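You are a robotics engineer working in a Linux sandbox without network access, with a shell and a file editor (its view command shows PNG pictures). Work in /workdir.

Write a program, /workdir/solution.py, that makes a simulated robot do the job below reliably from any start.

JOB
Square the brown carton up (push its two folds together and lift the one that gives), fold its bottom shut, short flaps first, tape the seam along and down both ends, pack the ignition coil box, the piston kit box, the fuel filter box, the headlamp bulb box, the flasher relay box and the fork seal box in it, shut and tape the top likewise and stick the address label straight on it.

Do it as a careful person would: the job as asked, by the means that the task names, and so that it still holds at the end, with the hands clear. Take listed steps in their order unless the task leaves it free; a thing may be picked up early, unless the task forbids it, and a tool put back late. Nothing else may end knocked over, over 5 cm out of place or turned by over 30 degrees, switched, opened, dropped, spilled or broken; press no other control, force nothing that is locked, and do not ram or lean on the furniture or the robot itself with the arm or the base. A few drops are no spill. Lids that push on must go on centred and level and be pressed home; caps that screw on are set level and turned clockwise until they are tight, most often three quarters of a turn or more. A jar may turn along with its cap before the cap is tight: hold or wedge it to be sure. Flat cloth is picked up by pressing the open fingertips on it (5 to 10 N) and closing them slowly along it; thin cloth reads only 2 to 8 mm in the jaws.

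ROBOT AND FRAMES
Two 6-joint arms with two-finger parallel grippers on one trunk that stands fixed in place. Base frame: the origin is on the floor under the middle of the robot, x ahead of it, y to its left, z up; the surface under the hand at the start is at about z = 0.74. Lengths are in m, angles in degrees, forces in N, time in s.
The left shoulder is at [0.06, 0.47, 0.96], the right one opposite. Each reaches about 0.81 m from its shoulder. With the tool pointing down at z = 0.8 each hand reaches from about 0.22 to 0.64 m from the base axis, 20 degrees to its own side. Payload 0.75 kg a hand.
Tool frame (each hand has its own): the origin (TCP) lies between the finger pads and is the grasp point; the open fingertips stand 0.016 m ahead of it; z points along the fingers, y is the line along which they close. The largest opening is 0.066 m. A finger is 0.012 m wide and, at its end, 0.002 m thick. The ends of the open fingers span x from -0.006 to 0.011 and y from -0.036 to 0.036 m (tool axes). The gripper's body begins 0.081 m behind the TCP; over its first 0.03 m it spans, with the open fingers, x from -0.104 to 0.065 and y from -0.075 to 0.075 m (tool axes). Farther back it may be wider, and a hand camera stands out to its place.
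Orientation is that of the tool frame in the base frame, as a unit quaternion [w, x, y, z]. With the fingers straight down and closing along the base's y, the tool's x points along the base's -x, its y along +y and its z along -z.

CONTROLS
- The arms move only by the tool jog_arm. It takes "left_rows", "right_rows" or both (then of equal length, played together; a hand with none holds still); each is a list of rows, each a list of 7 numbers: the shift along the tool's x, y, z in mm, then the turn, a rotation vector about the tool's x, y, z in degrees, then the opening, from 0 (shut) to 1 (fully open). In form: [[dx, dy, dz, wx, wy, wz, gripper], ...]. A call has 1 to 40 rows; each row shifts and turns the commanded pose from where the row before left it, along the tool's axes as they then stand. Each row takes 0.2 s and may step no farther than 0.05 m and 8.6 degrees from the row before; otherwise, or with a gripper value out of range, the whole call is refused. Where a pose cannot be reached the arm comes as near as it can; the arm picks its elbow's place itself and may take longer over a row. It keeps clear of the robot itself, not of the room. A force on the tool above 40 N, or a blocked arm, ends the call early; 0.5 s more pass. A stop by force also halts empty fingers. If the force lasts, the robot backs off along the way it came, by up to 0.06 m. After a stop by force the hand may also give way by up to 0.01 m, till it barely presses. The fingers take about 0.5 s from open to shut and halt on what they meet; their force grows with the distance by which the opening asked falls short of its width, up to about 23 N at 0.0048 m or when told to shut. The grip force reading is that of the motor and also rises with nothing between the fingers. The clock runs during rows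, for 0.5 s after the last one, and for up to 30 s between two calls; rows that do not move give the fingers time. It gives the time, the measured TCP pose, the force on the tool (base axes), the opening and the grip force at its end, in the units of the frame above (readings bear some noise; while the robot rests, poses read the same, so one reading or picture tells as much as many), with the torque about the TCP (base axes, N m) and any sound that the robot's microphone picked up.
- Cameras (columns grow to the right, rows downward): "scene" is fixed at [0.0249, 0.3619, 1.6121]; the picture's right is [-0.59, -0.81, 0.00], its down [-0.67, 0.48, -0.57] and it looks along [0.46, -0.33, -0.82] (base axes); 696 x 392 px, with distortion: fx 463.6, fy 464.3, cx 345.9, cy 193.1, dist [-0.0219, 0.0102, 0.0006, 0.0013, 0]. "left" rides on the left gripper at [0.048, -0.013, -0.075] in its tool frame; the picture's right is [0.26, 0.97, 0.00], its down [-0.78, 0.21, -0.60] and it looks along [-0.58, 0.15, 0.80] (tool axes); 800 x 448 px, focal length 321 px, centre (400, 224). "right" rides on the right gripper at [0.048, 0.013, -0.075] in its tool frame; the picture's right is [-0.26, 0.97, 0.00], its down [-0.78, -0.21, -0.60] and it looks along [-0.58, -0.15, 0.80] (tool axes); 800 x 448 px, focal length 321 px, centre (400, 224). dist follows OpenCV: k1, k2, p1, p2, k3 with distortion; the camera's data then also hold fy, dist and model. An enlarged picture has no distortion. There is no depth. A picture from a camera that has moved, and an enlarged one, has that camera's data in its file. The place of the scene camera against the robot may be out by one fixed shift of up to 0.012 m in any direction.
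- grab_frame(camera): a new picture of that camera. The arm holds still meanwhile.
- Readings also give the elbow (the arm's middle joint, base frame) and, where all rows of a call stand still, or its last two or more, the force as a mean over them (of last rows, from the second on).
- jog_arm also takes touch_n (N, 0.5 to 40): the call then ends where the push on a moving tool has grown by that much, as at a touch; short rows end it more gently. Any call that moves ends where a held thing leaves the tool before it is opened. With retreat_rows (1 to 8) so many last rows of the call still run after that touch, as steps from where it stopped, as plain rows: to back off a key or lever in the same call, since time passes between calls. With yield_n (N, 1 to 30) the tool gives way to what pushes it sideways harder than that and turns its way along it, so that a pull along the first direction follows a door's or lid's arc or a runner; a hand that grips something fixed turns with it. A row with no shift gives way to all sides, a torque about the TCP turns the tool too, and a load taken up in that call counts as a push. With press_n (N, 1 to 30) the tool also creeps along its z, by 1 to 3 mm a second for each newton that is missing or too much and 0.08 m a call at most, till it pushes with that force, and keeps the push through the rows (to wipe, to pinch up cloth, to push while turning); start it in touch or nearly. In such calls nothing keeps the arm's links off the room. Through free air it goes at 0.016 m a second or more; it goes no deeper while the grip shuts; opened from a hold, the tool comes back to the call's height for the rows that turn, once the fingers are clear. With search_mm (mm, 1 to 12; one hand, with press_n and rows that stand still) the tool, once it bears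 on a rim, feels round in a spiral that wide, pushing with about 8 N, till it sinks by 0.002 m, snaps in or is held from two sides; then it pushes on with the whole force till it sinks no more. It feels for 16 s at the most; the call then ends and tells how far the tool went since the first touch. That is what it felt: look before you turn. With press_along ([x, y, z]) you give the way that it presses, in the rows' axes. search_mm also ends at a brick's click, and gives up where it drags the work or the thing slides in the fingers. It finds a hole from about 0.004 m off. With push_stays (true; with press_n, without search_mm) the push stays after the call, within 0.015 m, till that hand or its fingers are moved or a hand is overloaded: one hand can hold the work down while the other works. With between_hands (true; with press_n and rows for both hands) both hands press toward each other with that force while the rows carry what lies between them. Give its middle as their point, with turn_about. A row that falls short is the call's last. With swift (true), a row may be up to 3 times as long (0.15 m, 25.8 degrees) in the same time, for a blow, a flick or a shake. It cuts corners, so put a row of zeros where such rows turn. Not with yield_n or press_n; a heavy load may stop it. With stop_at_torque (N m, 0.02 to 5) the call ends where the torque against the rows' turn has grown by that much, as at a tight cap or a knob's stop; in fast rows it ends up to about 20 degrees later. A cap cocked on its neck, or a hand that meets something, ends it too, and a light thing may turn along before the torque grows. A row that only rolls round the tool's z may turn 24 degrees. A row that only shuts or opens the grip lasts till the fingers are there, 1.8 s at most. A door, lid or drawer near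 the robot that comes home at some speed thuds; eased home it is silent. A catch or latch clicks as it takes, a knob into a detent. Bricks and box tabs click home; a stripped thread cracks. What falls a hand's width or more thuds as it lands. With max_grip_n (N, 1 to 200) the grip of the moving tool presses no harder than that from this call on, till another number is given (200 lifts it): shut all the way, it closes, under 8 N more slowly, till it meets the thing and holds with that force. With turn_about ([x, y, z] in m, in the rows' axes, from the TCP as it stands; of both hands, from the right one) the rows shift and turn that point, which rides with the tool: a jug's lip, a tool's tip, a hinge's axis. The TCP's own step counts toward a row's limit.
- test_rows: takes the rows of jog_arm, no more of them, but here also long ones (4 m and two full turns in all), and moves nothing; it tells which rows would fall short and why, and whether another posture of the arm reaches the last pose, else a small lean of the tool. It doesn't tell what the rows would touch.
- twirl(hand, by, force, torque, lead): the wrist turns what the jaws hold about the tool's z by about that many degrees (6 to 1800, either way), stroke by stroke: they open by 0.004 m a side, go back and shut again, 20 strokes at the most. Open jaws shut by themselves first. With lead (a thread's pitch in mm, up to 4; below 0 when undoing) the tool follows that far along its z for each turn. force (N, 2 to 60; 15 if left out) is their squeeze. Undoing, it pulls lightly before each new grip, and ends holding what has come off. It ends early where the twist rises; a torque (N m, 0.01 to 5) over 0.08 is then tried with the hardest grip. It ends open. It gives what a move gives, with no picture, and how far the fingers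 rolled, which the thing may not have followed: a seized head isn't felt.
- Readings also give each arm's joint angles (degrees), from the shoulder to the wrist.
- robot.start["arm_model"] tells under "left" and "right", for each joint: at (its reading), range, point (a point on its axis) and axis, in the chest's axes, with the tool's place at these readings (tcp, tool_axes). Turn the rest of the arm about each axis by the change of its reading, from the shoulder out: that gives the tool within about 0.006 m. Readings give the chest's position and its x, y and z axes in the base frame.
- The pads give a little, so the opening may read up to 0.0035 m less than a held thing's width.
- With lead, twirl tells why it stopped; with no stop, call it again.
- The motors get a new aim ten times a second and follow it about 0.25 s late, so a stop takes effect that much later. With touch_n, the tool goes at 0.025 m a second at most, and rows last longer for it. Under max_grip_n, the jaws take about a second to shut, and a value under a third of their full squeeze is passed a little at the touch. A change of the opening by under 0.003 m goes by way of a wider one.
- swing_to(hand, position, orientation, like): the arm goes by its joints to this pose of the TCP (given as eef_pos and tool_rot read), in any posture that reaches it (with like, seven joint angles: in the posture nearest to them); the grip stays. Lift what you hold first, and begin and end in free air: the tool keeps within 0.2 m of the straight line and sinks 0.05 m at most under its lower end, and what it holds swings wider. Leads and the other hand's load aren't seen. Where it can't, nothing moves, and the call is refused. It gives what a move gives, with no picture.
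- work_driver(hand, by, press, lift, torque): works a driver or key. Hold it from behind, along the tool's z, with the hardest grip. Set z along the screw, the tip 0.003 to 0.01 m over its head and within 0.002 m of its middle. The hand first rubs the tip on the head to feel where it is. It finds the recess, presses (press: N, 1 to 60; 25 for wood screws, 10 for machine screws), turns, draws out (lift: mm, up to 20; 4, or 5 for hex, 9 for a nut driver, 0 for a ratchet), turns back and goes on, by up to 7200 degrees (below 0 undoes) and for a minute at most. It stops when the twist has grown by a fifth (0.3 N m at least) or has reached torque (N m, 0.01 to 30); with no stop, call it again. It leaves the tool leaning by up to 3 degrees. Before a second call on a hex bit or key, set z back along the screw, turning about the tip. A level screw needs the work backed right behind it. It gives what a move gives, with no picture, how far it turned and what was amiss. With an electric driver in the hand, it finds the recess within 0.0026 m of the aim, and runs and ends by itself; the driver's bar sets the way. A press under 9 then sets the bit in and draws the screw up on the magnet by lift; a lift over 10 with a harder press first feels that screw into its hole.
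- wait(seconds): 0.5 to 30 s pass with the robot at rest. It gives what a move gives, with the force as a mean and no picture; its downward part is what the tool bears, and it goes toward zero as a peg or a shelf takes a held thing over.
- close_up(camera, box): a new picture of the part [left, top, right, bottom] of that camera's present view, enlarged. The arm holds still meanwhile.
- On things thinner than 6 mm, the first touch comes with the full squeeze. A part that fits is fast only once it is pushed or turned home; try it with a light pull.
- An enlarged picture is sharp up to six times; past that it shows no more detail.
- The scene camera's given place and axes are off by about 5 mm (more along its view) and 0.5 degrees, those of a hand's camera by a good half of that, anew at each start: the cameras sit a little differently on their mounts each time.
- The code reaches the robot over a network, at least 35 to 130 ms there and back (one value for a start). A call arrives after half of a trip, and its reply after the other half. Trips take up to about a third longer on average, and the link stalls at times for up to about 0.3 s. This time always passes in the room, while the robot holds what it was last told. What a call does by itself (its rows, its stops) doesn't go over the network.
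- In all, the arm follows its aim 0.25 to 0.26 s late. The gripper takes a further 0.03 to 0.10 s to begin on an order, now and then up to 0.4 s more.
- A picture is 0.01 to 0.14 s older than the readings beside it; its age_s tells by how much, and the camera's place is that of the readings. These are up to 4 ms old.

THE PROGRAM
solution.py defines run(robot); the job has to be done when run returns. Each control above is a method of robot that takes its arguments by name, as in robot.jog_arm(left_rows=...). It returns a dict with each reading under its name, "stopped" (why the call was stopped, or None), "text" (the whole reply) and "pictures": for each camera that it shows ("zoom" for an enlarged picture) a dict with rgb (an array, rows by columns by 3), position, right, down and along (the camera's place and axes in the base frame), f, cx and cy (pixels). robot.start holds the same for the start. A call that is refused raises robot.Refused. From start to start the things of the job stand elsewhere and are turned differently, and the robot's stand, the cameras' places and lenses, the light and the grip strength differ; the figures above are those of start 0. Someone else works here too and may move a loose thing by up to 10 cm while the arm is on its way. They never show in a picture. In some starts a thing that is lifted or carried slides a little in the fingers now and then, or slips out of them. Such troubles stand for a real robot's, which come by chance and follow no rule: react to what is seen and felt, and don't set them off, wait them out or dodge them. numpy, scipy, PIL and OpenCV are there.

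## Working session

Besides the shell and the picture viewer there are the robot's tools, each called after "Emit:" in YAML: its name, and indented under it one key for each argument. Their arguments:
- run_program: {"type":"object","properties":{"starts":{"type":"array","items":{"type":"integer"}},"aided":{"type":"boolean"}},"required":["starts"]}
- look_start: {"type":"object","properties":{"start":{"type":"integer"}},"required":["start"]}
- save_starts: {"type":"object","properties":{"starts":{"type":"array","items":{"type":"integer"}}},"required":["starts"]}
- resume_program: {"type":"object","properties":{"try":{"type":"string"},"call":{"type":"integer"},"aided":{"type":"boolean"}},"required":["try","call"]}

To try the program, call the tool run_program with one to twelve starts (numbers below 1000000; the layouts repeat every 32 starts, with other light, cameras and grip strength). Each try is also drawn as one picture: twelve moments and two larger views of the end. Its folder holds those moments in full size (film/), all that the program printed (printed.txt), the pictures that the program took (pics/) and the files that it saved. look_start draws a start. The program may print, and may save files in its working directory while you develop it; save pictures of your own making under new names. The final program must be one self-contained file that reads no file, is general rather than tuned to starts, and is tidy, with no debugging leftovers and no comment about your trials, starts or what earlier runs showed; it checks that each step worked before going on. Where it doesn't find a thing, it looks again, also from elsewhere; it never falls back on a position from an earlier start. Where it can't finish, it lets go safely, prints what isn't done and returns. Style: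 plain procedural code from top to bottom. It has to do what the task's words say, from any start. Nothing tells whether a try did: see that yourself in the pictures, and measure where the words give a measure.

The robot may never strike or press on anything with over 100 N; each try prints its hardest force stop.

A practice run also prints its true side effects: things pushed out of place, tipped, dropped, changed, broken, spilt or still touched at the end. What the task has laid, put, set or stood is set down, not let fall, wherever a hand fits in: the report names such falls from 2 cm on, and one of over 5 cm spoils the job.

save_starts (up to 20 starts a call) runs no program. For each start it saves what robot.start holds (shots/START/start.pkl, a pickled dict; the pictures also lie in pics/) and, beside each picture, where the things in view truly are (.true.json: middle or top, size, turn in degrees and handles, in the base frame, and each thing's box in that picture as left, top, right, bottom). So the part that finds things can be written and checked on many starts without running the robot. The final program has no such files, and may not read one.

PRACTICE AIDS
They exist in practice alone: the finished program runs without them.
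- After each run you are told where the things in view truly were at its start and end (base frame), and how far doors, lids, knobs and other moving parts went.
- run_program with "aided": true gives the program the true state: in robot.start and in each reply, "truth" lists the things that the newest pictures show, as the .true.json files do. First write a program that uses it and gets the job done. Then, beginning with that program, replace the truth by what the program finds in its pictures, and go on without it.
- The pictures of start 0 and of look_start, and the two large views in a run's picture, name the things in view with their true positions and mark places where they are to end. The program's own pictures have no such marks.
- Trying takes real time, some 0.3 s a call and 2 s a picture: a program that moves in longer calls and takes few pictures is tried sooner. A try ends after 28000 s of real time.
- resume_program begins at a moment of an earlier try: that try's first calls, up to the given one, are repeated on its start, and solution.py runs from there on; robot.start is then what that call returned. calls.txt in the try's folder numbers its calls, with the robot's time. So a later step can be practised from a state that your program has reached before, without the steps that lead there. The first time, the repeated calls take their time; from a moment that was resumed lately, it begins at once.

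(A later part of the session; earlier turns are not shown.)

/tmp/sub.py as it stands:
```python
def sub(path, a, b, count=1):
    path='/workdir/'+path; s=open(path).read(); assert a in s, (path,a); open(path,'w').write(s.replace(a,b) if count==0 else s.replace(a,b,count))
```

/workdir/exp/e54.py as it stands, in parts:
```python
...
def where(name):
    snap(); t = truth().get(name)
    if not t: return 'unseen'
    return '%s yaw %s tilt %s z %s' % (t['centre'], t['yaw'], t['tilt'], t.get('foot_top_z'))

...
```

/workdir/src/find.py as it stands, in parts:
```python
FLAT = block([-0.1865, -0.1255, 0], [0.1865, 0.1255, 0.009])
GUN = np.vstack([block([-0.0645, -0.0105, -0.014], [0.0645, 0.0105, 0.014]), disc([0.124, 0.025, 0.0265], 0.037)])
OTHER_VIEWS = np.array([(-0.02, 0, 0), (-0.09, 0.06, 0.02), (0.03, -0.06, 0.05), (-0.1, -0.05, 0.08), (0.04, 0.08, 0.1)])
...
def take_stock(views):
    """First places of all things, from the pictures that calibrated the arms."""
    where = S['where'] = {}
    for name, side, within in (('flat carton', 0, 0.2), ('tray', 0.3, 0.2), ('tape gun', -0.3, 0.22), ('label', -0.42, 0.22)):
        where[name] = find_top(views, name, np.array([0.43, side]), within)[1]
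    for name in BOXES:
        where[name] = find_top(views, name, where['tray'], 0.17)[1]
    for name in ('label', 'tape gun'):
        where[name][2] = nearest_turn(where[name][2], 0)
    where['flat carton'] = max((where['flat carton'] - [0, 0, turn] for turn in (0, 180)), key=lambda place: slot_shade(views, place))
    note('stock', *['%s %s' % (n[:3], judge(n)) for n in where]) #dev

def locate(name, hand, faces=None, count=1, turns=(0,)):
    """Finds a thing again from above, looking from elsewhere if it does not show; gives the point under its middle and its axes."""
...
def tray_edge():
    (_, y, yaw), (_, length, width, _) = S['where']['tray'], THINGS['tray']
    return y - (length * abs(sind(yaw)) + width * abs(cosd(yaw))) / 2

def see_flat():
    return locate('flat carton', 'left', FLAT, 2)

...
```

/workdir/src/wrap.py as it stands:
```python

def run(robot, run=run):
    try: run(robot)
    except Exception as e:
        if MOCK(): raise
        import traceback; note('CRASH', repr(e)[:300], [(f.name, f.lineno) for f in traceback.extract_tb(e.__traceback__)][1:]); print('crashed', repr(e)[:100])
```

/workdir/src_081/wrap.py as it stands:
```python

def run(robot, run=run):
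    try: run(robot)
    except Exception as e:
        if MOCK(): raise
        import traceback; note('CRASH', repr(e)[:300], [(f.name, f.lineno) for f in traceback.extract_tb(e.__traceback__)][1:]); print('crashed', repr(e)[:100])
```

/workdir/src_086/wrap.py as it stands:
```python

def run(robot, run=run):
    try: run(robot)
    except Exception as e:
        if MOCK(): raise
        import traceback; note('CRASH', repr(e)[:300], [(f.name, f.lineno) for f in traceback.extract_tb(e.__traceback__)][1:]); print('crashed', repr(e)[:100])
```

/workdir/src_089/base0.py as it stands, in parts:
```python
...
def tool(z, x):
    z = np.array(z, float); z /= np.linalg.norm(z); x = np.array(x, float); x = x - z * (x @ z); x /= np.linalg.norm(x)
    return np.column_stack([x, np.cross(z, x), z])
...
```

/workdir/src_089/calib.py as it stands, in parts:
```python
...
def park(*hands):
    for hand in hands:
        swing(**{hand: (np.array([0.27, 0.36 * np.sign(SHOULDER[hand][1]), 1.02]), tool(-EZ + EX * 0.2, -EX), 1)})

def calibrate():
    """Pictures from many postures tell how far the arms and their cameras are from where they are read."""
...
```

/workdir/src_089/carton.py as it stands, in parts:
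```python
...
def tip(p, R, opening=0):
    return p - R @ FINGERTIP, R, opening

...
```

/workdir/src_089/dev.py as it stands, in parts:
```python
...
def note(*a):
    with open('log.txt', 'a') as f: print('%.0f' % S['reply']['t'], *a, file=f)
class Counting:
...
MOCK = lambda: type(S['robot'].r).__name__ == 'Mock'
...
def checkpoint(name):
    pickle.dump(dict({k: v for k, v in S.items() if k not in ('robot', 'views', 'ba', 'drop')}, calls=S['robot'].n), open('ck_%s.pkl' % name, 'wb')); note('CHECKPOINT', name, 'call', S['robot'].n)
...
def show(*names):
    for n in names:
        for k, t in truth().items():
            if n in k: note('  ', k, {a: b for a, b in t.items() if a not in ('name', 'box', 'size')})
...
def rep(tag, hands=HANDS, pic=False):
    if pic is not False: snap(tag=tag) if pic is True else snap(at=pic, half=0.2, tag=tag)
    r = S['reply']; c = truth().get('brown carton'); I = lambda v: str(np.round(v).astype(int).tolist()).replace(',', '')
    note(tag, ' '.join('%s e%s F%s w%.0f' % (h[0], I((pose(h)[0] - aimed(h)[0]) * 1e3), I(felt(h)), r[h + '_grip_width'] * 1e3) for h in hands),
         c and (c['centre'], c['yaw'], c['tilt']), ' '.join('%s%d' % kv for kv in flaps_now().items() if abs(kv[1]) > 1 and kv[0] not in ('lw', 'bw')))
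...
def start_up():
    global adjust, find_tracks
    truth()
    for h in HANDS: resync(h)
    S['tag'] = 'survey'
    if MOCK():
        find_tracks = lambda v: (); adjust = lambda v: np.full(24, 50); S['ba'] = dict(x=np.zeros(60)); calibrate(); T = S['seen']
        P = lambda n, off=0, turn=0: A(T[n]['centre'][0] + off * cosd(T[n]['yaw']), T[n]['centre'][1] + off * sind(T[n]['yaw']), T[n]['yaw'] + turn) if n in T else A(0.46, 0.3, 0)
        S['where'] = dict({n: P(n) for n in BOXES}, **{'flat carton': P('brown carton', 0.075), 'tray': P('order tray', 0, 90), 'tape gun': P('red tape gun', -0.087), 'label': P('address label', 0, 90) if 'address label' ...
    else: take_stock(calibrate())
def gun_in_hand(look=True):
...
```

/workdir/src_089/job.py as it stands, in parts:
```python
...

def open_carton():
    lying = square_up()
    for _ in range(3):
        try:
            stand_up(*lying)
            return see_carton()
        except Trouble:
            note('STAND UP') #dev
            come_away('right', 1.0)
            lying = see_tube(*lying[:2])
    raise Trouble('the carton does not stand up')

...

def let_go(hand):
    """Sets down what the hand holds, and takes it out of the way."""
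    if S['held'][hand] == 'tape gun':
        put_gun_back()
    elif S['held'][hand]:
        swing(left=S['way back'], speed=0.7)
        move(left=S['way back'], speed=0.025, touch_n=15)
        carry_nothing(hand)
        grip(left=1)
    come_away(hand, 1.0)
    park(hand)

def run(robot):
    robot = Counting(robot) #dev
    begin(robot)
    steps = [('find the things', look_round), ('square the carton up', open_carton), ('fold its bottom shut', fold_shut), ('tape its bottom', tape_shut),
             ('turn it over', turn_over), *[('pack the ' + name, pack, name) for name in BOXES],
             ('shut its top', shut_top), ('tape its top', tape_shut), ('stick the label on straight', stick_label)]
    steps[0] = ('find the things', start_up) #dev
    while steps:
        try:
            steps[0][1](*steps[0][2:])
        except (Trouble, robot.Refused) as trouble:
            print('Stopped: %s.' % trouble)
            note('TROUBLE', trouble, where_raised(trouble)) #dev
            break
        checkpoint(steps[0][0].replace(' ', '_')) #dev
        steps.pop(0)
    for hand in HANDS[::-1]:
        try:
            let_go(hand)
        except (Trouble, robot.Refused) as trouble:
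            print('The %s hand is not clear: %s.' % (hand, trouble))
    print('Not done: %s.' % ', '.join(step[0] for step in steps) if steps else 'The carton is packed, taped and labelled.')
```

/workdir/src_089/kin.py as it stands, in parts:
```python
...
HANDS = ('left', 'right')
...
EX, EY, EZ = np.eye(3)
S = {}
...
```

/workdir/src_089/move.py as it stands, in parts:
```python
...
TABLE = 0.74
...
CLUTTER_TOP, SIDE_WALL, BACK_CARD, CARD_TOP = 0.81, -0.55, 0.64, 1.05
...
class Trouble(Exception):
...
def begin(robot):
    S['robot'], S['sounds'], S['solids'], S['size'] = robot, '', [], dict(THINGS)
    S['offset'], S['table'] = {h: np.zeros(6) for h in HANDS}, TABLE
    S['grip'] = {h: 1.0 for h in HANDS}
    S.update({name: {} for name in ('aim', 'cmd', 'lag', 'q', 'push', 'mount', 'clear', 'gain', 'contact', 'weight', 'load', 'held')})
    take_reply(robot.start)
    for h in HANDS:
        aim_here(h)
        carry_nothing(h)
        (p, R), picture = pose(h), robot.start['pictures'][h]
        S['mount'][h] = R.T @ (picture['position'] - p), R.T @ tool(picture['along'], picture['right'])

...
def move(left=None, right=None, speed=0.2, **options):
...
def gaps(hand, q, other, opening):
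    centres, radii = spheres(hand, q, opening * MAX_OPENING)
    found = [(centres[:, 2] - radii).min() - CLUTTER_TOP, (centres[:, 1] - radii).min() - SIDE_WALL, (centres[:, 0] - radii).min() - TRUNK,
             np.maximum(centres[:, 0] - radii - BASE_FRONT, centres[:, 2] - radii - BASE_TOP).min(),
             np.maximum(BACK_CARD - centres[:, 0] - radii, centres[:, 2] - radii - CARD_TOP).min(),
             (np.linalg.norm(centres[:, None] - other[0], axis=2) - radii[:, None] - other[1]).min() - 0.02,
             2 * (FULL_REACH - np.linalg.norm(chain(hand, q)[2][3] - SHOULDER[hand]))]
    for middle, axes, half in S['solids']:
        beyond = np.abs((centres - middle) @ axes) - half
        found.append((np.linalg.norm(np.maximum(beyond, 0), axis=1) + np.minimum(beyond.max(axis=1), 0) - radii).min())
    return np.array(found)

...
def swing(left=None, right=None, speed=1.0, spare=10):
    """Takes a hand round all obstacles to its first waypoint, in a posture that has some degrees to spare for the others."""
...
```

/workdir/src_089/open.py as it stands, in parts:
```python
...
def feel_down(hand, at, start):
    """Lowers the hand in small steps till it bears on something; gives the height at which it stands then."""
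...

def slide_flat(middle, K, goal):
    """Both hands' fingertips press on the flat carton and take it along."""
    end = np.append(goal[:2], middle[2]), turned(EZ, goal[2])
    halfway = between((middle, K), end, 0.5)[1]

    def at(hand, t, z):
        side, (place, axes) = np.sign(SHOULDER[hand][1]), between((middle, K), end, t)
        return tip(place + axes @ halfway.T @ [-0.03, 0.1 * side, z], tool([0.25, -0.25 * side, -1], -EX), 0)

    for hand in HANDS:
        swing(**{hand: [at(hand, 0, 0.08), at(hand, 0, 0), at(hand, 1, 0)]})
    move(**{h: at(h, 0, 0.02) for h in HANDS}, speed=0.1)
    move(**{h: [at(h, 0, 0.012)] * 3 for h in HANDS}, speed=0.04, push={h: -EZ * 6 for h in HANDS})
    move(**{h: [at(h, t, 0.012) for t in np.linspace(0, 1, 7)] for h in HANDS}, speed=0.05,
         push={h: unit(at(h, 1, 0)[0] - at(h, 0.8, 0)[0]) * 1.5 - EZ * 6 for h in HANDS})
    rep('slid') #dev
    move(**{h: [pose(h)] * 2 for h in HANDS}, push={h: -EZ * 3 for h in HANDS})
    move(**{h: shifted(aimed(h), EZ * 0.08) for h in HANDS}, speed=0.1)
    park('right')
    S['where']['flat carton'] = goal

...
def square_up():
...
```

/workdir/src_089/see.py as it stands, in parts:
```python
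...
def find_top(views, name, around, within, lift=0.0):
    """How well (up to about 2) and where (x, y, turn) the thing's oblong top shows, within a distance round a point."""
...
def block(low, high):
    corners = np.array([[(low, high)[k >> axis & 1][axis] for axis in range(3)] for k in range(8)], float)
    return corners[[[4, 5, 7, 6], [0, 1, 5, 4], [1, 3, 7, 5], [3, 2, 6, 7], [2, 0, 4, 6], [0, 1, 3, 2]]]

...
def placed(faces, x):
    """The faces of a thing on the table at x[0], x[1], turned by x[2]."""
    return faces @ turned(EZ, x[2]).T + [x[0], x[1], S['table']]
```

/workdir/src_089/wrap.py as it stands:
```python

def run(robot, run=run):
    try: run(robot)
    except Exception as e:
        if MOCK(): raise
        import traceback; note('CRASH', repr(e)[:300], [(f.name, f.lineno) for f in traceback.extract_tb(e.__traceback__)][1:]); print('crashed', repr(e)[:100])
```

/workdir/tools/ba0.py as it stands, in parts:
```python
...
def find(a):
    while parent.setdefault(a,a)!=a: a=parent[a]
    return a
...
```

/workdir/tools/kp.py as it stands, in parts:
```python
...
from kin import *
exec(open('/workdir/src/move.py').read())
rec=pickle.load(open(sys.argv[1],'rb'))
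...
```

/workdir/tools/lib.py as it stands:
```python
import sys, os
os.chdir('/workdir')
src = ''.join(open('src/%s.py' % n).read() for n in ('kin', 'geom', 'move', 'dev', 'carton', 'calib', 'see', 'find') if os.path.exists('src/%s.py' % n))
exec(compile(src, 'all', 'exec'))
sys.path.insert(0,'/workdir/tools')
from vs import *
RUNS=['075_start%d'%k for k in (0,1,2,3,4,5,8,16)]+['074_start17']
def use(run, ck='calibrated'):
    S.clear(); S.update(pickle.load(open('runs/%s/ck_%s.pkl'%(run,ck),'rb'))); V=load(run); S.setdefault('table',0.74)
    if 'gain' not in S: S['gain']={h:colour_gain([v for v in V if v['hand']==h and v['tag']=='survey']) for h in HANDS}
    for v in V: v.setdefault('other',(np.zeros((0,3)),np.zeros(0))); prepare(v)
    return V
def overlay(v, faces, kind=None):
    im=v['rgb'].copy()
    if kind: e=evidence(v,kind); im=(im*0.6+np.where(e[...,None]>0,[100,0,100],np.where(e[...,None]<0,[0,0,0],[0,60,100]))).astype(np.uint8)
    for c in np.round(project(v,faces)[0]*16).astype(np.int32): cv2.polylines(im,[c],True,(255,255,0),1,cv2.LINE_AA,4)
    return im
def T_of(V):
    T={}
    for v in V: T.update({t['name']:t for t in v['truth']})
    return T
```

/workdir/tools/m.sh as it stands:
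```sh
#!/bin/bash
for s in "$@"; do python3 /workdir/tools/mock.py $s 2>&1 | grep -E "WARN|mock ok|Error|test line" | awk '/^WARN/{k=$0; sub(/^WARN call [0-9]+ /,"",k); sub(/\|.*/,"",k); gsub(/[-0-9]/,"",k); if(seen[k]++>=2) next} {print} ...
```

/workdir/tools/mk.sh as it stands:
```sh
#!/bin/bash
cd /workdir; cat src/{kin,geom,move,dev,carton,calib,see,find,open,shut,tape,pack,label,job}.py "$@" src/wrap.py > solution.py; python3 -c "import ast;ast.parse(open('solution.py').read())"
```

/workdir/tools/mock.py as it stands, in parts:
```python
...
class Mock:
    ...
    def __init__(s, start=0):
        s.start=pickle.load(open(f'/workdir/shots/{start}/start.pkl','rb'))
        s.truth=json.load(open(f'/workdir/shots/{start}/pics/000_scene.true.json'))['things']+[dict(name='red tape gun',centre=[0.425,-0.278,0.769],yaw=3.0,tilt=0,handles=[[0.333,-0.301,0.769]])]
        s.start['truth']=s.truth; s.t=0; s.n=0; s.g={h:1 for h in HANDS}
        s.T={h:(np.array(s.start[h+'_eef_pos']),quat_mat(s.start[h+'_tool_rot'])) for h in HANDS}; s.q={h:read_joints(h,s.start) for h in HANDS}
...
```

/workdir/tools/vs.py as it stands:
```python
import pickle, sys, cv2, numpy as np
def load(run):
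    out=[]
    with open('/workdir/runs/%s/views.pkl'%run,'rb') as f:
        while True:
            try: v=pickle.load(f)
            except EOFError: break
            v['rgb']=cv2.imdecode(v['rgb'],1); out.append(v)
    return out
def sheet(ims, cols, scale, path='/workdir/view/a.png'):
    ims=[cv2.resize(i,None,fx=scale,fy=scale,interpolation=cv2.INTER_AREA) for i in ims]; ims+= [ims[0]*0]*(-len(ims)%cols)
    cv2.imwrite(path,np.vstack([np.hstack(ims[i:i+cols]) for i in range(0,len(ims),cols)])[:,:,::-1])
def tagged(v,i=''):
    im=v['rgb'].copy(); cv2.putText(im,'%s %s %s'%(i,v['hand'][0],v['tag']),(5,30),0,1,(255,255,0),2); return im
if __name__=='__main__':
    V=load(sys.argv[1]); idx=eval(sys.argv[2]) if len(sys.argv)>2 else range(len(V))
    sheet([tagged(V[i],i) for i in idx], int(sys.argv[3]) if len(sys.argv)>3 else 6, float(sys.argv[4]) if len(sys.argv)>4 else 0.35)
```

```bash
cd /workdir && grep -h 'felt down left' runs/08[456]*/log.txt | awk '{printf "%s ", $NF}'; echo; python3 - <<'E'
exec(open('tools/sub.py').read())
sub('tools/mock.py', "        s.start['truth']=s.truth;", """        if start in (26,31): s.truth=[t for t in s.truth if t['name']!='red tape gun']+[dict(name='red tape gun',centre=[0.381,-0.384 if start==31 else -0.366,0.769],yaw=0.0,tilt=0,handles=[[0.29,-0.405,0.769]])]
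        s.start['truth']=s.truth;""")
sub('src/find.py', "GUN = np.vstack(", "TRAY = block([-0.15, -0.115, 0], [0.15, 0.115, 0.012])\nGUN = np.vstack(")
sub('src/find.py', """    note('stock',""", """    S['tray home'], S['side wall'] = where['tray'][1], min(SIDE_WALL, where['label'][1] - 0.06)
    note('stock',""")
sub('src/find.py', "def see_flat():", """def see_tray():
    return locate('tray', 'left', TRAY, 2)

def see_flat():""")
sub('src/move.py', "S['offset'], S['table'] = {h: np.zeros(6) for h in HANDS}, TABLE", "S['offset'], S['table'], S['side wall'] = {h: np.zeros(6) for h in HANDS}, TABLE, SIDE_WALL")
sub('src/move.py', "(centres[:, 1] - radii).min() - SIDE_WALL,", "(centres[:, 1] - radii).min() - S['side wall'],")
sub('src/dev.py', "    else: take_stock(calibrate())", "        S['tray home'], S['side wall'] = S['where']['tray'][1], min(SIDE_WALL, S['where']['label'][1] - 0.06)\n    else: take_stock(calibrate())")
sub('src/open.py', "def slide_flat(middle, K, goal):", '''def push_tray(y):
    """The left fingertips push the tray by its rim till its middle is seen at this y; gives whether it got there."""
    for attempt in range(4):
        middle, axes = see_tray()
        side, way = np.sign(y - middle[1]), abs(y - middle[1])
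        if way < 0.008 or way > 0.06 or attempt == 3:
            return way < 0.02
        half = 1 / (np.abs(axes[1, :2]) / TRAY.max(axis=(0, 1))[:2]).max()
        at = lambda d, z: tip(middle + [0, side * (d - half - 0.002), z], tool([0, 0.27 * side, -1], -EX), 0)
        swing(left=[at(-0.014, 0.08), at(way, 0)])
        move(left=at(-0.014, 0.015), speed=0.08)
        low = min(feel_down('left', lambda z: at(-0.014, z), 0.007), 0.003) + 0.002
        move(left=[at(-0.014, low), at(0, low)], speed=0.03)
        rep('at the tray', ['left'], pic=middle) #dev
        move(left=at(way, low), speed=0.02, push={'left': EY * side * 2})
        rep('pushed', ['left'], pic=middle) #dev
        move(left=[at(way - 0.015, low + 0.005), at(way - 0.02, 0.08)], speed=0.06)
        if MOCK(): S['where']['tray'][1] = y #dev

def slide_flat(middle, K, goal):''')
sub('src/job.py', """def open_carton():
""", """def open_carton():
    if tray_edge() < 0.135:
        push_tray(S['tray home'] + min(0.15 - tray_edge(), 0.04))
""")
sub('src/job.py', "def let_go(hand):", '''def put_tray_back():
    """The tray may have been pushed aside to make room for the carton."""
    park('right')
    y = see_tray()[0][1]
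    if 0.025 < y - S['tray home'] < 0.075 and not push_tray(max(S['tray home'] + 0.005, y - 0.04)):
        raise Trouble('the tray does not slide back')

def let_go(hand):''')
sub('src/job.py', "('stick the label on straight', stick_label)]", "('stick the label on straight', stick_label),\n             ('see that the tray is in its place', put_tray_back)]")
E
tools/mk.sh; rm -f /tmp/mock/log.txt; for s in 31 26; do echo == $s; tools/m.sh $s | grep -v 'q5\|test line\|body.: 0\|fold_\|hold_again' ; grep 'TROUBLE\|LEAN\|ease\|room\|SLOW' /tmp/mock/log.txt; rm /tmp/mock/log.txt; done
```

```text
1.9 2.8 1.6 -0.2 3.3 1.9 -0.7 0.1 -0.1 1.1 2.7 -0.5 -1.2 0.8 -0.2 -3.8 0.8 -0.4 -0.8 0.5 0.7 0.3 1.8 -1.7 0.0 -1.1 
== 31
WARN call 215 {'left near': -9, 'left left': -5} | take_box swing(left=[hover, around, lifted])
WARN call 216 {'left near': -1} | take_box move(left=near, speed=0.08)
WARN call 222 {'left right': -3} | put_box_in move(left=way_in[3:], speed=0.025, touch_n=20)
WARN call 223 {'left right': -3} | put_box_in grip(left=loose, rows=4)
WARN call 236 {'left left': -8, 'left right': 0} | put_box_in move(left=way_in[3:], speed=0.025, touch_n=20)
WARN call 237 {'left left': -8, 'left right': 0} | put_box_in grip(left=loose, rows=4)
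WARN call 264 {'left left': -8} | put_box_in move(left=way_in[3:], speed=0.025, touch_n=20)
WARN call 265 {'left left': -8} | put_box_in grip(left=loose, rows=4)
WARN call 287 {'left near': -2} | take_box if not has_moved(name, 'left', foot, axes, 0.002 * attempt) and move(l
WARN call 385 {'left jump': -2} | tape_seam move(left=[shifted(across, EZ * 0.02), shifted(aside, EZ * 0.02), shif
mock ok, t=1227
155 room 0.081 0.091 [  0.486  -0.065 -96.   ]
177 room 0.091 0.089 [  0.486  -0.061 -95.   ]
328 released l e[-2 -1 17] F[2 -4 -14] w20 r e[0 1 7] F[1 1 -8] w46 ([0.434, -0.045, 0.742], -88.0, 0) 
356 released l e[0 -1 14] F[4 -7 -14] w66 r e[3 2 27] F[5 5 -22] w20 ([0.434, -0.045, 0.742], -88.0, 0) 
507 SLOW route right 53 0.2
542 LEAN left 2 [0.434 0.051 0.882]
566 LEAN left 2 [0.434 0.051 0.882]
571 LEAN left 1 [0.44  0.055 0.829]
571 LEAN left 2 [0.449 0.063 0.884]
606 ease piston kit box [74, 48, 23, 27, 29]
647 ease fuel filter box [107, 74, 41, 43, 45]
689 ease flasher relay box [74, 49, 21, 11, 13]
733 ease headlamp bulb box [107, 74, 39, 30, 31]
775 ease ignition coil box [107, 74, 40, 36, 38]
819 ease fork seal box [108, 74, 41, 37, 38]
851 LEAN left 2 [0.452 0.066 0.874]
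861 LEAN left 1 [0.442 0.058 0.832]
901 released l e[0 -3 17] F[2 -5 -16] w20 r e[2 2 24] F[2 1 -24] w46 ([0.434, -0.045, 0.742], -88.0, 0) 
930 released l e[1 -3 14] F[4 -7 -15] w66 r e[6 4 27] F[5 5 -23] w20 ([0.434, -0.045, 0.742], -88.0, 0) 
1080 SLOW route right 55 0.3
1137 SLOW route right 59 0.4
== 26
WARN call 226 {'left right': -3} | put_box_in move(left=way_in[3:], speed=0.025, touch_n=20)
WARN call 227 {'left right': -3} | put_box_in grip(left=loose, rows=4)
WARN call 240 {'left left': -8, 'left right': 0} | put_box_in move(left=way_in[3:], speed=0.025, touch_n=20)
WARN call 241 {'left left': -8, 'left right': 0} | put_box_in grip(left=loose, rows=4)
WARN call 268 {'left left': -8} | put_box_in move(left=way_in[3:], speed=0.025, touch_n=20)
WARN call 269 {'left left': -8} | put_box_in grip(left=loose, rows=4)
WARN call 389 {'left jump': -2} | tape_seam move(left=[shifted(across, EZ * 0.02), shifted(aside, EZ * 0.02), shif
mock ok, t=1212
158 room 0.189 0.079 [  0.486  -0.065 -96.   ]
180 room 0.079 0.085 [  0.486  -0.055 -96.   ]
331 released l e[-2 -1 17] F[2 -4 -14] w20 r e[0 1 7] F[1 1 -8] w46 ([0.36, -0.015, 0.742], -94.0, 0) 
359 released l e[0 -1 14] F[4 -7 -14] w66 r e[3 2 27] F[5 5 -22] w20 ([0.36, -0.015, 0.742], -94.0, 0) 
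510 SLOW route right 52 0.1
609 ease piston kit box [85, 60, 36, 39, 41]
652 ease fuel filter box [119, 87, 54, 56, 58]
695 ease flasher relay box [85, 61, 33, 24, 25]
740 ease headlamp bulb box [119, 86, 52, 43, 44]
784 ease ignition coil box [120, 86, 53, 49, 51]
829 ease fork seal box [120, 87, 54, 50, 51]
910 released l e[0 -3 17] F[2 -5 -16] w20 r e[2 2 24] F[2 1 -24] w46 ([0.36, -0.015, 0.742], -94.0, 0) 
939 released l e[1 -3 14] F[4 -7 -15] w66 r e[6 4 27] F[5 5 -23] w20 ([0.36, -0.015, 0.742], -94.0, 0) 
1090 SLOW route right 54 0.3
```

```bash
cd /workdir && cat > exp/e59.py <<'E'
def run(robot):
    robot = Counting(robot); begin(robot); start_up(); checkpoint('find_the_things')
    if tray_edge() >= 0.135:
        see_tray(); return
    S['heavy'] = True
    push_tray(S['tray home'] + min(0.15 - tray_edge(), 0.04)); show('tray', 'holder')
    S['heavy'] = False
    square_up(); checkpoint('tube')
    see_tray(); show('tray', 'holder')
    S['heavy'] = True
    y = S['where']['tray'][1]
    note('back', push_tray(y - 0.02)); show('tray', 'holder')
E
tools/mk.sh exp/e59.py; tools/m.sh 31
```

```text
WARN call 3 {'left q5': -6} | look_at swing(**{hand: min(options, key=lambda option: option[0])[1]})
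WARN call 4 {'left q5': -8} | look_at swing(**{hand: min(options, key=lambda option: option[0])[1]})
WARN call 16 {'right q5': -7} | look_at swing(**{hand: min(options, key=lambda option: option[0])[1]})
WARN call 17 {'right q5': -8} | look_at swing(**{hand: min(options, key=lambda option: option[0])[1]})
WARN call 77 {'left table': 0} | hold_again move(left=[pinning(flat, -0.14, 0.012, 0), pinning(flat, -0.112, 0.008
WARN call 78 {'left table': 0} | fold_past_square move(right=[fold_at(flat, a) for a in np.linspace(angle, 90, 16)], spe
mock ok, t=296
```

Emit:
run_program:
  starts: [31,26,17,44]
  aided: true

```text
start 31: the program ran to its end; ended at 217 s after 115 calls; force stops 0; side effects: none; picture: runs/092_start31/film.png
truly, at the start (base frame, m): brown carton middle [0.434, -0.045, 0.742], turned -88.0 degrees; ignition coil box middle [0.492, 0.26, 0.764], turned -85.0 degrees; brown carton inside top [0.389, -0.047, 0.818], turned -88.0 degrees; piston kit box middle [0.305, 0.263, 0.765], turned -83.0 degrees; fuel filter box middle [0.397, 0.265, 0.762], turned -90.0 degrees; headlamp bulb box middle [0.403, 0.155, 0.763], turned -84.0 degrees; flasher relay box middle [0.498, 0.15, 0.763], turned -91.0 degrees; fork seal box middle [0.31, 0.157, 0.756], turned -89.0 degrees; address label middle [0.488, -0.571, 0.815], turned -101.0 degrees; order tray middle [0.4, 0.21, 0.746], turned -87.0 degrees; brown carton back bottom flap middle [0.35, -0.198, 0.751], turned to 0.0 degrees (shut 90.0, open 0.0); brown carton front bottom flap middle [0.345, -0.049, 0.742], turned to 0.0 degrees (shut 90.0, open 0.0); brown carton back wall middle [0.439, -0.195, 0.751], turned to 178.0 degrees (shut 90.0, open 0.0); brown carton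 left bottom flap middle [0.347, -0.013, 0.748], turned to 0.0 degrees (shut 90.0, open 0.0); brown carton left wall middle [0.432, -0.01, 0.748], turned to 2.0 degrees (shut 90.0, open 0.0); new pad pin middle [0.487, 0.408, 0.766], turned 35.0 degrees
truly, at the end (base frame, m): brown carton middle [0.434, -0.045, 0.742], turned -88.0 degrees; ignition coil box middle [0.496, 0.29, 0.764], turned -87.0 degrees; brown carton inside top [0.389, -0.047, 0.818], turned -88.0 degrees; piston kit box middle [0.309, 0.3, 0.765], turned -85.0 degrees; fuel filter box middle [0.401, 0.298, 0.762], turned -92.0 degrees; headlamp bulb box middle [0.403, 0.189, 0.763], turned -86.0 degrees; flasher relay box middle [0.498, 0.18, 0.763], turned -93.0 degrees; fork seal box middle [0.311, 0.194, 0.756], turned -91.0 degrees; address label middle [0.488, -0.571, 0.815], turned -101.0 degrees; red tape gun middle [0.381, -0.384, 0.769], turned 7.0 degrees; rusty pad pin middle [0.533, 0.554, 0.921], turned -105.0 degrees; brown carton back bottom flap middle [0.35, -0.198, 0.751], turned to 0.0 degrees (shut 90.0, open 0.0); new pad pin middle [0.487, 0.409, 0.766], turned 1.0 degrees; order tray middle [0.402, 0.244, 0.746], turned -89.0 degrees; new brake pad middle [0.55, 0.386, 0.783], turned -90.0 degrees; worn brake pad middle [0.533, 0.553, 0.907], turned -105.0 degrees
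truly, parts that move: brown carton back bottom flap turns from 90 (shut) to 0 (open) degrees: 0 at the start, 0 to 0 on the way, 0 at the end; brown carton front bottom flap turns from 90 (shut) to 0 (open) degrees: 0 at the start, 0 to 0 on the way, 0 at the end; brown carton back wall turns from 90 (shut) to 0 (open) degrees: 178 at the start, 178 to 178 on the way, 178 at the end; brown carton left bottom flap turns from 90 (shut) to 0 (open) degrees: 0 at the start, 0 to 0 on the way, 0 at the end; brown carton left wall turns from 90 (shut) to 0 (open) degrees: 2 at the start, 2 to 2 on the way, 2 at the end; brown carton left top flap turns from 90 (shut) to 0 (open) degrees: 0 at the start, 0 to 0 on the way, 0 at the end; brown carton back top flap turns from 90 (shut) to 0 (open) degrees: 0 at the start, 0 to 0 on the way, 0 at the end; brown carton front top flap turns from 90 (shut) to 0 (open) degrees: 0 at the start, 0 to 0 on the way, 0 at the end
crashed Trouble('the tray is not found')

start 26: the program ran to its end; ended at 189 s after 92 calls; force stops 0; side effects: none; picture: runs/092_start26/film.png
truly, at the start (base frame, m): brown carton middle [0.36, -0.015, 0.742], turned -94.0 degrees; ignition coil box middle [0.482, 0.293, 0.764], turned -92.0 degrees; brown carton inside top [0.315, -0.011, 0.818], turned -94.0 degrees; piston kit box middle [0.297, 0.32, 0.765], turned -90.0 degrees; fuel filter box middle [0.388, 0.31, 0.762], turned -97.0 degrees; headlamp bulb box middle [0.38, 0.2, 0.763], turned -91.0 degrees; flasher relay box middle [0.474, 0.183, 0.763], turned -98.0 degrees; fork seal box middle [0.289, 0.214, 0.756], turned -96.0 degrees; address label middle [0.496, -0.523, 0.815], turned -99.0 degrees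; order tray middle [0.384, 0.255, 0.746], turned -94.0 degrees; brown carton front bottom flap middle [0.271, -0.008, 0.742], turned to 0.0 degrees (shut 90.0, open 0.0); brown carton left bottom flap middle [0.278, 0.027, 0.748], turned to 0.0 degrees (shut 90.0, open 0.0); brown carton left wall middle [0.363, 0.02, 0.748], turned to 2.0 degrees (shut 90.0, open 0.0); brown carton back bottom flap middle [0.26, -0.158, 0.751], turned to 0.0 degrees (shut 90.0, open 0.0); brown carton back wall middle [0.349, -0.164, 0.751], turned to 178.0 degrees (shut 90.0, open 0.0); new pad pin middle [0.487, 0.458, 0.766], turned 35.0 degrees
truly, at the end (base frame, m): brown carton middle [0.36, -0.015, 0.742], turned -94.0 degrees; ignition coil box middle [0.482, 0.293, 0.764], turned -92.0 degrees; brown carton inside top [0.315, -0.011, 0.818], turned -94.0 degrees; piston kit box middle [0.297, 0.32, 0.765], turned -90.0 degrees; fuel filter box middle [0.388, 0.31, 0.762], turned -97.0 degrees; headlamp bulb box middle [0.38, 0.2, 0.763], turned -91.0 degrees; flasher relay box middle [0.474, 0.183, 0.763], turned -98.0 degrees; fork seal box middle [0.289, 0.214, 0.756], turned -96.0 degrees; address label middle [0.496, -0.523, 0.815], turned -99.0 degrees; red tape gun middle [0.39, -0.347, 0.769], turned -1.0 degrees; new pad pin middle [0.487, 0.458, 0.766], turned 35.0 degrees; brown carton right wall middle [0.346, -0.199, 0.744], turned to 2.0 degrees (shut 90.0, open 0.0); order tray middle [0.384, 0.255, 0.746], turned -94.0 degrees; new brake pad middle [0.55, 0.435, 0.783], turned -90.0 degrees; brown carton back bottom flap middle [0.26, -0.158, 0.751], turned to 0.0 degrees (shut 90.0, open 0.0); brown carton back wall middle [0.349, -0.164, 0.751], turned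 to 178.0 degrees (shut 90.0, open 0.0)
truly, parts that move: brown carton front bottom flap turns from 90 (shut) to 0 (open) degrees: 0 at the start, 0 to 0 on the way, 0 at the end; brown carton left bottom flap turns from 90 (shut) to 0 (open) degrees: 0 at the start, 0 to 0 on the way, 0 at the end; brown carton left wall turns from 90 (shut) to 0 (open) degrees: 2 at the start, 2 to 2 on the way, 2 at the end; brown carton back bottom flap turns from 90 (shut) to 0 (open) degrees: 0 at the start, 0 to 0 on the way, 0 at the end; brown carton back wall turns from 90 (shut) to 0 (open) degrees: 178 at the start, 178 to 178 on the way, 178 at the end; brown carton left top flap turns from 90 (shut) to 0 (open) degrees: 0 at the start, 0 to 0 on the way, 0 at the end; brown carton back top flap turns from 90 (shut) to 0 (open) degrees: 0 at the start, 0 to 0 on the way, 0 at the end; brown carton front top flap turns from 90 (shut) to 0 (open) degrees: 0 at the start, 0 to 0 on the way, 0 at the end
crashed Trouble('the tray is not found')

start 17: the program ran to its end; ended at 188 s after 83 calls; force stops 0; side effects: none; picture: runs/092_start17/film.png
truly, at the start (base frame, m): brown carton middle [0.46, 0.05, 0.742], turned -90.0 degrees; ignition coil box middle [0.329, 0.421, 0.764], turned 1.0 degrees; brown carton inside top [0.415, 0.05, 0.818], turned -90.0 degrees; piston kit box middle [0.312, 0.234, 0.765], turned 3.0 degrees; fuel filter box middle [0.317, 0.326, 0.762], turned -4.0 degrees; headlamp bulb box middle [0.427, 0.324, 0.763], turned 2.0 degrees; flasher relay box middle [0.439, 0.419, 0.763], turned -5.0 degrees; fork seal box middle [0.418, 0.232, 0.756], turned -3.0 degrees; address label middle [0.411, -0.466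, 0.815], turned -88.0 degrees; order tray middle [0.372, 0.325, 0.746], turned -1.0 degrees; brown carton back bottom flap middle [0.371, -0.1, 0.751], turned to 0.0 degrees (shut 90.0, open 0.0); brown carton front bottom flap middle [0.371, 0.05, 0.742], turned to 0.0 degrees (shut 90.0, open 0.0); new pad pin middle [0.537, 0.508, 0.766], turned 35.0 degrees; brown carton left bottom flap middle [0.375, 0.085, 0.748], turned to 0.0 degrees (shut 90.0, open 0.0); brown carton back wall middle [0.46, -0.1, 0.751], turned to 178.0 degrees (shut 90.0, open 0.0); new brake pad middle [0.6, 0.485, 0.783], turned -90.0 degrees
truly, at the end (base frame, m): brown carton middle [0.46, 0.05, 0.742], turned -90.0 degrees; ignition coil box middle [0.329, 0.421, 0.764], turned 1.0 degrees; brown carton inside top [0.415, 0.05, 0.818], turned -90.0 degrees; piston kit box middle [0.312, 0.234, 0.765], turned 3.0 degrees; fuel filter box middle [0.317, 0.326, 0.762], turned -4.0 degrees; headlamp bulb box middle [0.427, 0.324, 0.763], turned 2.0 degrees; flasher relay box middle [0.439, 0.419, 0.763], turned -5.0 degrees; fork seal box middle [0.418, 0.232, 0.756], turned -3.0 degrees; address label middle [0.411, -0.466, 0.815], turned -88.0 degrees; order tray middle [0.372, 0.325, 0.746], turned -1.0 degrees; label feeder middle [0.437, -0.465, 0.777], turned -88.0 degrees; new pad pin middle [0.537, 0.508, 0.766], turned 35.0 degrees; red tape gun middle [0.46, -0.279, 0.769], turned -7.0 degrees; new brake pad middle [0.6, 0.485, 0.783], turned -90.0 degrees; rusty pad pin middle [0.583, 0.654, 0.921], turned -105.0 degrees; pad holder middle [0.575, 0.51, 0.753], turned -90.0 degrees
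truly, parts that move: brown carton back bottom flap turns from 90 (shut) to 0 (open) degrees: 0 at the start, 0 to 0 on the way, 0 at the end; brown carton front bottom flap turns from 90 (shut) to 0 (open) degrees: 0 at the start, 0 to 0 on the way, 0 at the end; brown carton left bottom flap turns from 90 (shut) to 0 (open) degrees: 0 at the start, 0 to 0 on the way, 0 at the end; brown carton back wall turns from 90 (shut) to 0 (open) degrees: 178 at the start, 178 to 178 on the way, 178 at the end; brown carton left wall turns from 90 (shut) to 0 (open) degrees: 2 at the start, 2 to 2 on the way, 2 at the end; brown carton left top flap turns from 90 (shut) to 0 (open) degrees: 0 at the start, 0 to 0 on the way, 0 at the end; brown carton back top flap turns from 90 (shut) to 0 (open) degrees: 0 at the start, 0 to 0 on the way, 0 at the end; brown carton front top flap turns from 90 (shut) to 0 (open) degrees: 0 at the start, 0 to 0 on the way, 0 at the end

start 44: the program ran to its end; ended at 181 s after 83 calls; force stops 0; side effects: none; picture: runs/092_start44/film.png
truly, at the start (base frame, m): brown carton middle [0.463, -0.002, 0.742], turned -100.0 degrees; ignition coil box middle [0.57, 0.303, 0.764], turned -88.0 degrees; brown carton inside top [0.419, 0.006, 0.818], turned -100.0 degrees; piston kit box middle [0.383, 0.316, 0.765], turned -86.0 degrees; fuel filter box middle [0.475, 0.313, 0.762], turned -93.0 degrees; headlamp bulb box middle [0.475, 0.203, 0.763], turned -87.0 degrees; flasher relay box middle [0.57, 0.193, 0.763], turned -94.0 degrees; fork seal box middle [0.383, 0.21, 0.756], turned -92.0 degrees; address label middle [0.484, -0.515, 0.815], turned -90.0 degrees; brown carton back bottom flap middle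 [0.349, -0.134, 0.751], turned to 0.0 degrees (shut 90.0, open 0.0); brown carton front bottom flap middle [0.376, 0.013, 0.742], turned to 0.0 degrees (shut 90.0, open 0.0); brown carton back wall middle [0.437, -0.15, 0.751], turned to 178.0 degrees (shut 90.0, open 0.0); brown carton left bottom flap middle [0.386, 0.047, 0.748], turned to 0.0 degrees (shut 90.0, open 0.0); brown carton left wall middle [0.469, 0.032, 0.748], turned to 2.0 degrees (shut 90.0, open 0.0); brown carton back top flap middle [0.524, -0.165, 0.751], turned to 0.0 degrees (shut 90.0, open 0.0); brown carton front top flap middle [0.55, -0.018, 0.742], turned to 0.0 degrees (shut 90.0, open 0.0)
truly, at the end (base frame, m): brown carton middle [0.463, -0.002, 0.742], turned -100.0 degrees; ignition coil box middle [0.57, 0.303, 0.764], turned -88.0 degrees; piston kit box middle [0.383, 0.316, 0.765], turned -86.0 degrees; fuel filter box middle [0.475, 0.313, 0.762], turned -93.0 degrees; headlamp bulb box middle [0.475, 0.203, 0.763], turned -87.0 degrees; flasher relay box middle [0.57, 0.193, 0.763], turned -94.0 degrees; fork seal box middle [0.383, 0.21, 0.756], turned -92.0 degrees; address label middle [0.484, -0.515, 0.815], turned -90.0 degrees; order tray middle [0.475, 0.258, 0.746], turned -90.0 degrees; new pad pin middle [0.537, 0.458, 0.766], turned 35.0 degrees; new brake pad middle [0.6, 0.435, 0.783], turned -90.0 degrees; red tape gun middle [0.46, -0.365, 0.769], turned 0.0 degrees; pad holder middle [0.575, 0.46, 0.753], turned -90.0 degrees; new brake pad middle [0.6, 0.485, 0.783], turned -90.0 degrees; brown carton right bottom flap middle [0.347, -0.169, 0.744], turned to -0.0 degrees (shut 90.0, open 0.0); brown carton back bottom flap middle [0.349, -0.134,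 0.751], turned to 0.0 degrees (shut 90.0, open 0.0)
truly, parts that move: brown carton back bottom flap turns from 90 (shut) to 0 (open) degrees: 0 at the start, 0 to 0 on the way, 0 at the end; brown carton front bottom flap turns from 90 (shut) to 0 (open) degrees: 0 at the start, 0 to 0 on the way, 0 at the end; brown carton back wall turns from 90 (shut) to 0 (open) degrees: 178 at the start, 178 to 178 on the way, 178 at the end; brown carton left bottom flap turns from 90 (shut) to 0 (open) degrees: 0 at the start, 0 to 0 on the way, 0 at the end; brown carton left wall turns from 90 (shut) to 0 (open) degrees: 2 at the start, 2 to 2 on the way, 2 at the end; brown carton back top flap turns from 90 (shut) to 0 (open) degrees: 0 at the start, 0 to 0 on the way, 0 at the end; brown carton front top flap turns from 90 (shut) to 0 (open) degrees: 0 at the start, 0 to 0 on the way, 0 at the end; brown carton left top flap turns from 90 (shut) to 0 (open) degrees: 0 at the start, 0 to 0 on the way, 0 at the end
```

```bash
cd /workdir && for s in 31 26 17 44; do echo == $s; cut -c1-200 runs/092_start$s/log.txt | tail -n +2; done; cat > /tmp/t.py <<'E'
exec(open('/workdir/tools/lib.py').read())
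ims=[]
for r in ['092_start31','092_start26','092_start17','092_start44']:
    V=use(r,'find_the_things'); W=[v for v in V if v['tag']=='tray'][-2:]
    m,pl=find_top(W,'tray',S['where']['tray'],0.13)
    for v in W: ims.append(overlay(v, placed(TRAY,pl),'tray'))
sheet(ims,2,0.8)
E
python3 /tmp/t.py
```

```text
== 31
155 stock fla (-3,2,0.0) tra (-0,0,-1.0) tap (-4,8,-3.0) lab (-2,7,1.0) pis (-1,1,-1.0) fue (-3,1,0.0) fla (-3,10,-1.0) hea (-4,3,0.0) ign (-4,8,1.0) for (-0,4,-1.0)
155 CHECKPOINT find_the_things call 77
179 locate tray 1.12 0.82 (-2,3,0.0)
192 felt down left -5.5
193 at the tray l e[-1 0 -2] F[0 0 2] w0 ([0.434, -0.045, 0.742], -88.0, 0) 
196 pushed l e[-2 -1 1] F[0 2 -2] w0 ([0.434, -0.045, 0.742], -88.0, 0) 
205 locate tray 0.71 0.62 (-7,6,0.5)
210 locate tray 1.08 0.53 (-4,5,-1.1)
213 locate tray 1.19 0.57 (-2,4,-1.1)
217 locate tray 1.18 0.61 (-2,5,0.0)
217 CRASH Trouble('the tray is not found') [('run', 1828), ('push_tray', 1108), ('see_tray', 992), ('locate', 985)]
== 26
151 stock fla (2,-4,0.0) tra (9,-3,0.0) tap (1,-3,1.0) lab (2,-5,-1.0) pis (10,-2,4.0) fue (9,-2,-1.0) fla (7,-2,-2.0) hea (7,-2,1.0) ign (8,-1,0.0) for (6,-1,-2.0)
151 CHECKPOINT find_the_things call 77
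178 locate tray 1.11 0.57 (9,-1,-0.2)
182 locate tray 1.26 0.65 (8,-1,-0.6)
185 locate tray 1.31 0.7 (8,-1,-0.8)
189 locate tray 1.18 0.59 (9,-1,-0.5)
189 CRASH Trouble('the tray is not found') [('run', 1828), ('push_tray', 1108), ('see_tray', 992), ('locate', 985)]
== 17
159 stock fla (11,-4,0.0) tra (12,2,-1.0) tap (3,-2,1.0) lab (4,-10,0.0) pis (9,-2,-1.0) fue (9,-1,0.0) fla (11,-1,-1.0) hea (10,-2,0.0) ign (11,-0,-1.0) for (9,-4,-1.0)
159 CHECKPOINT find_the_things call 77
188 locate tray 1.52 0.89 (9,-3,-0.6)
== 44
152 stock fla (1,-5,0.0) tra (5,-5,0.0) tap (-5,-5,0.0) lab (-2,-7,0.0) pis (7,-5,0.0) fue (6,-4,-1.0) fla (5,-4,0.0) hea (4,-4,-1.0) ign (6,-5,-2.0) for (5,-4,-2.0)
152 CHECKPOINT find_the_things call 77
181 locate tray 1.23 0.92 (5,-5,-0.2)
```

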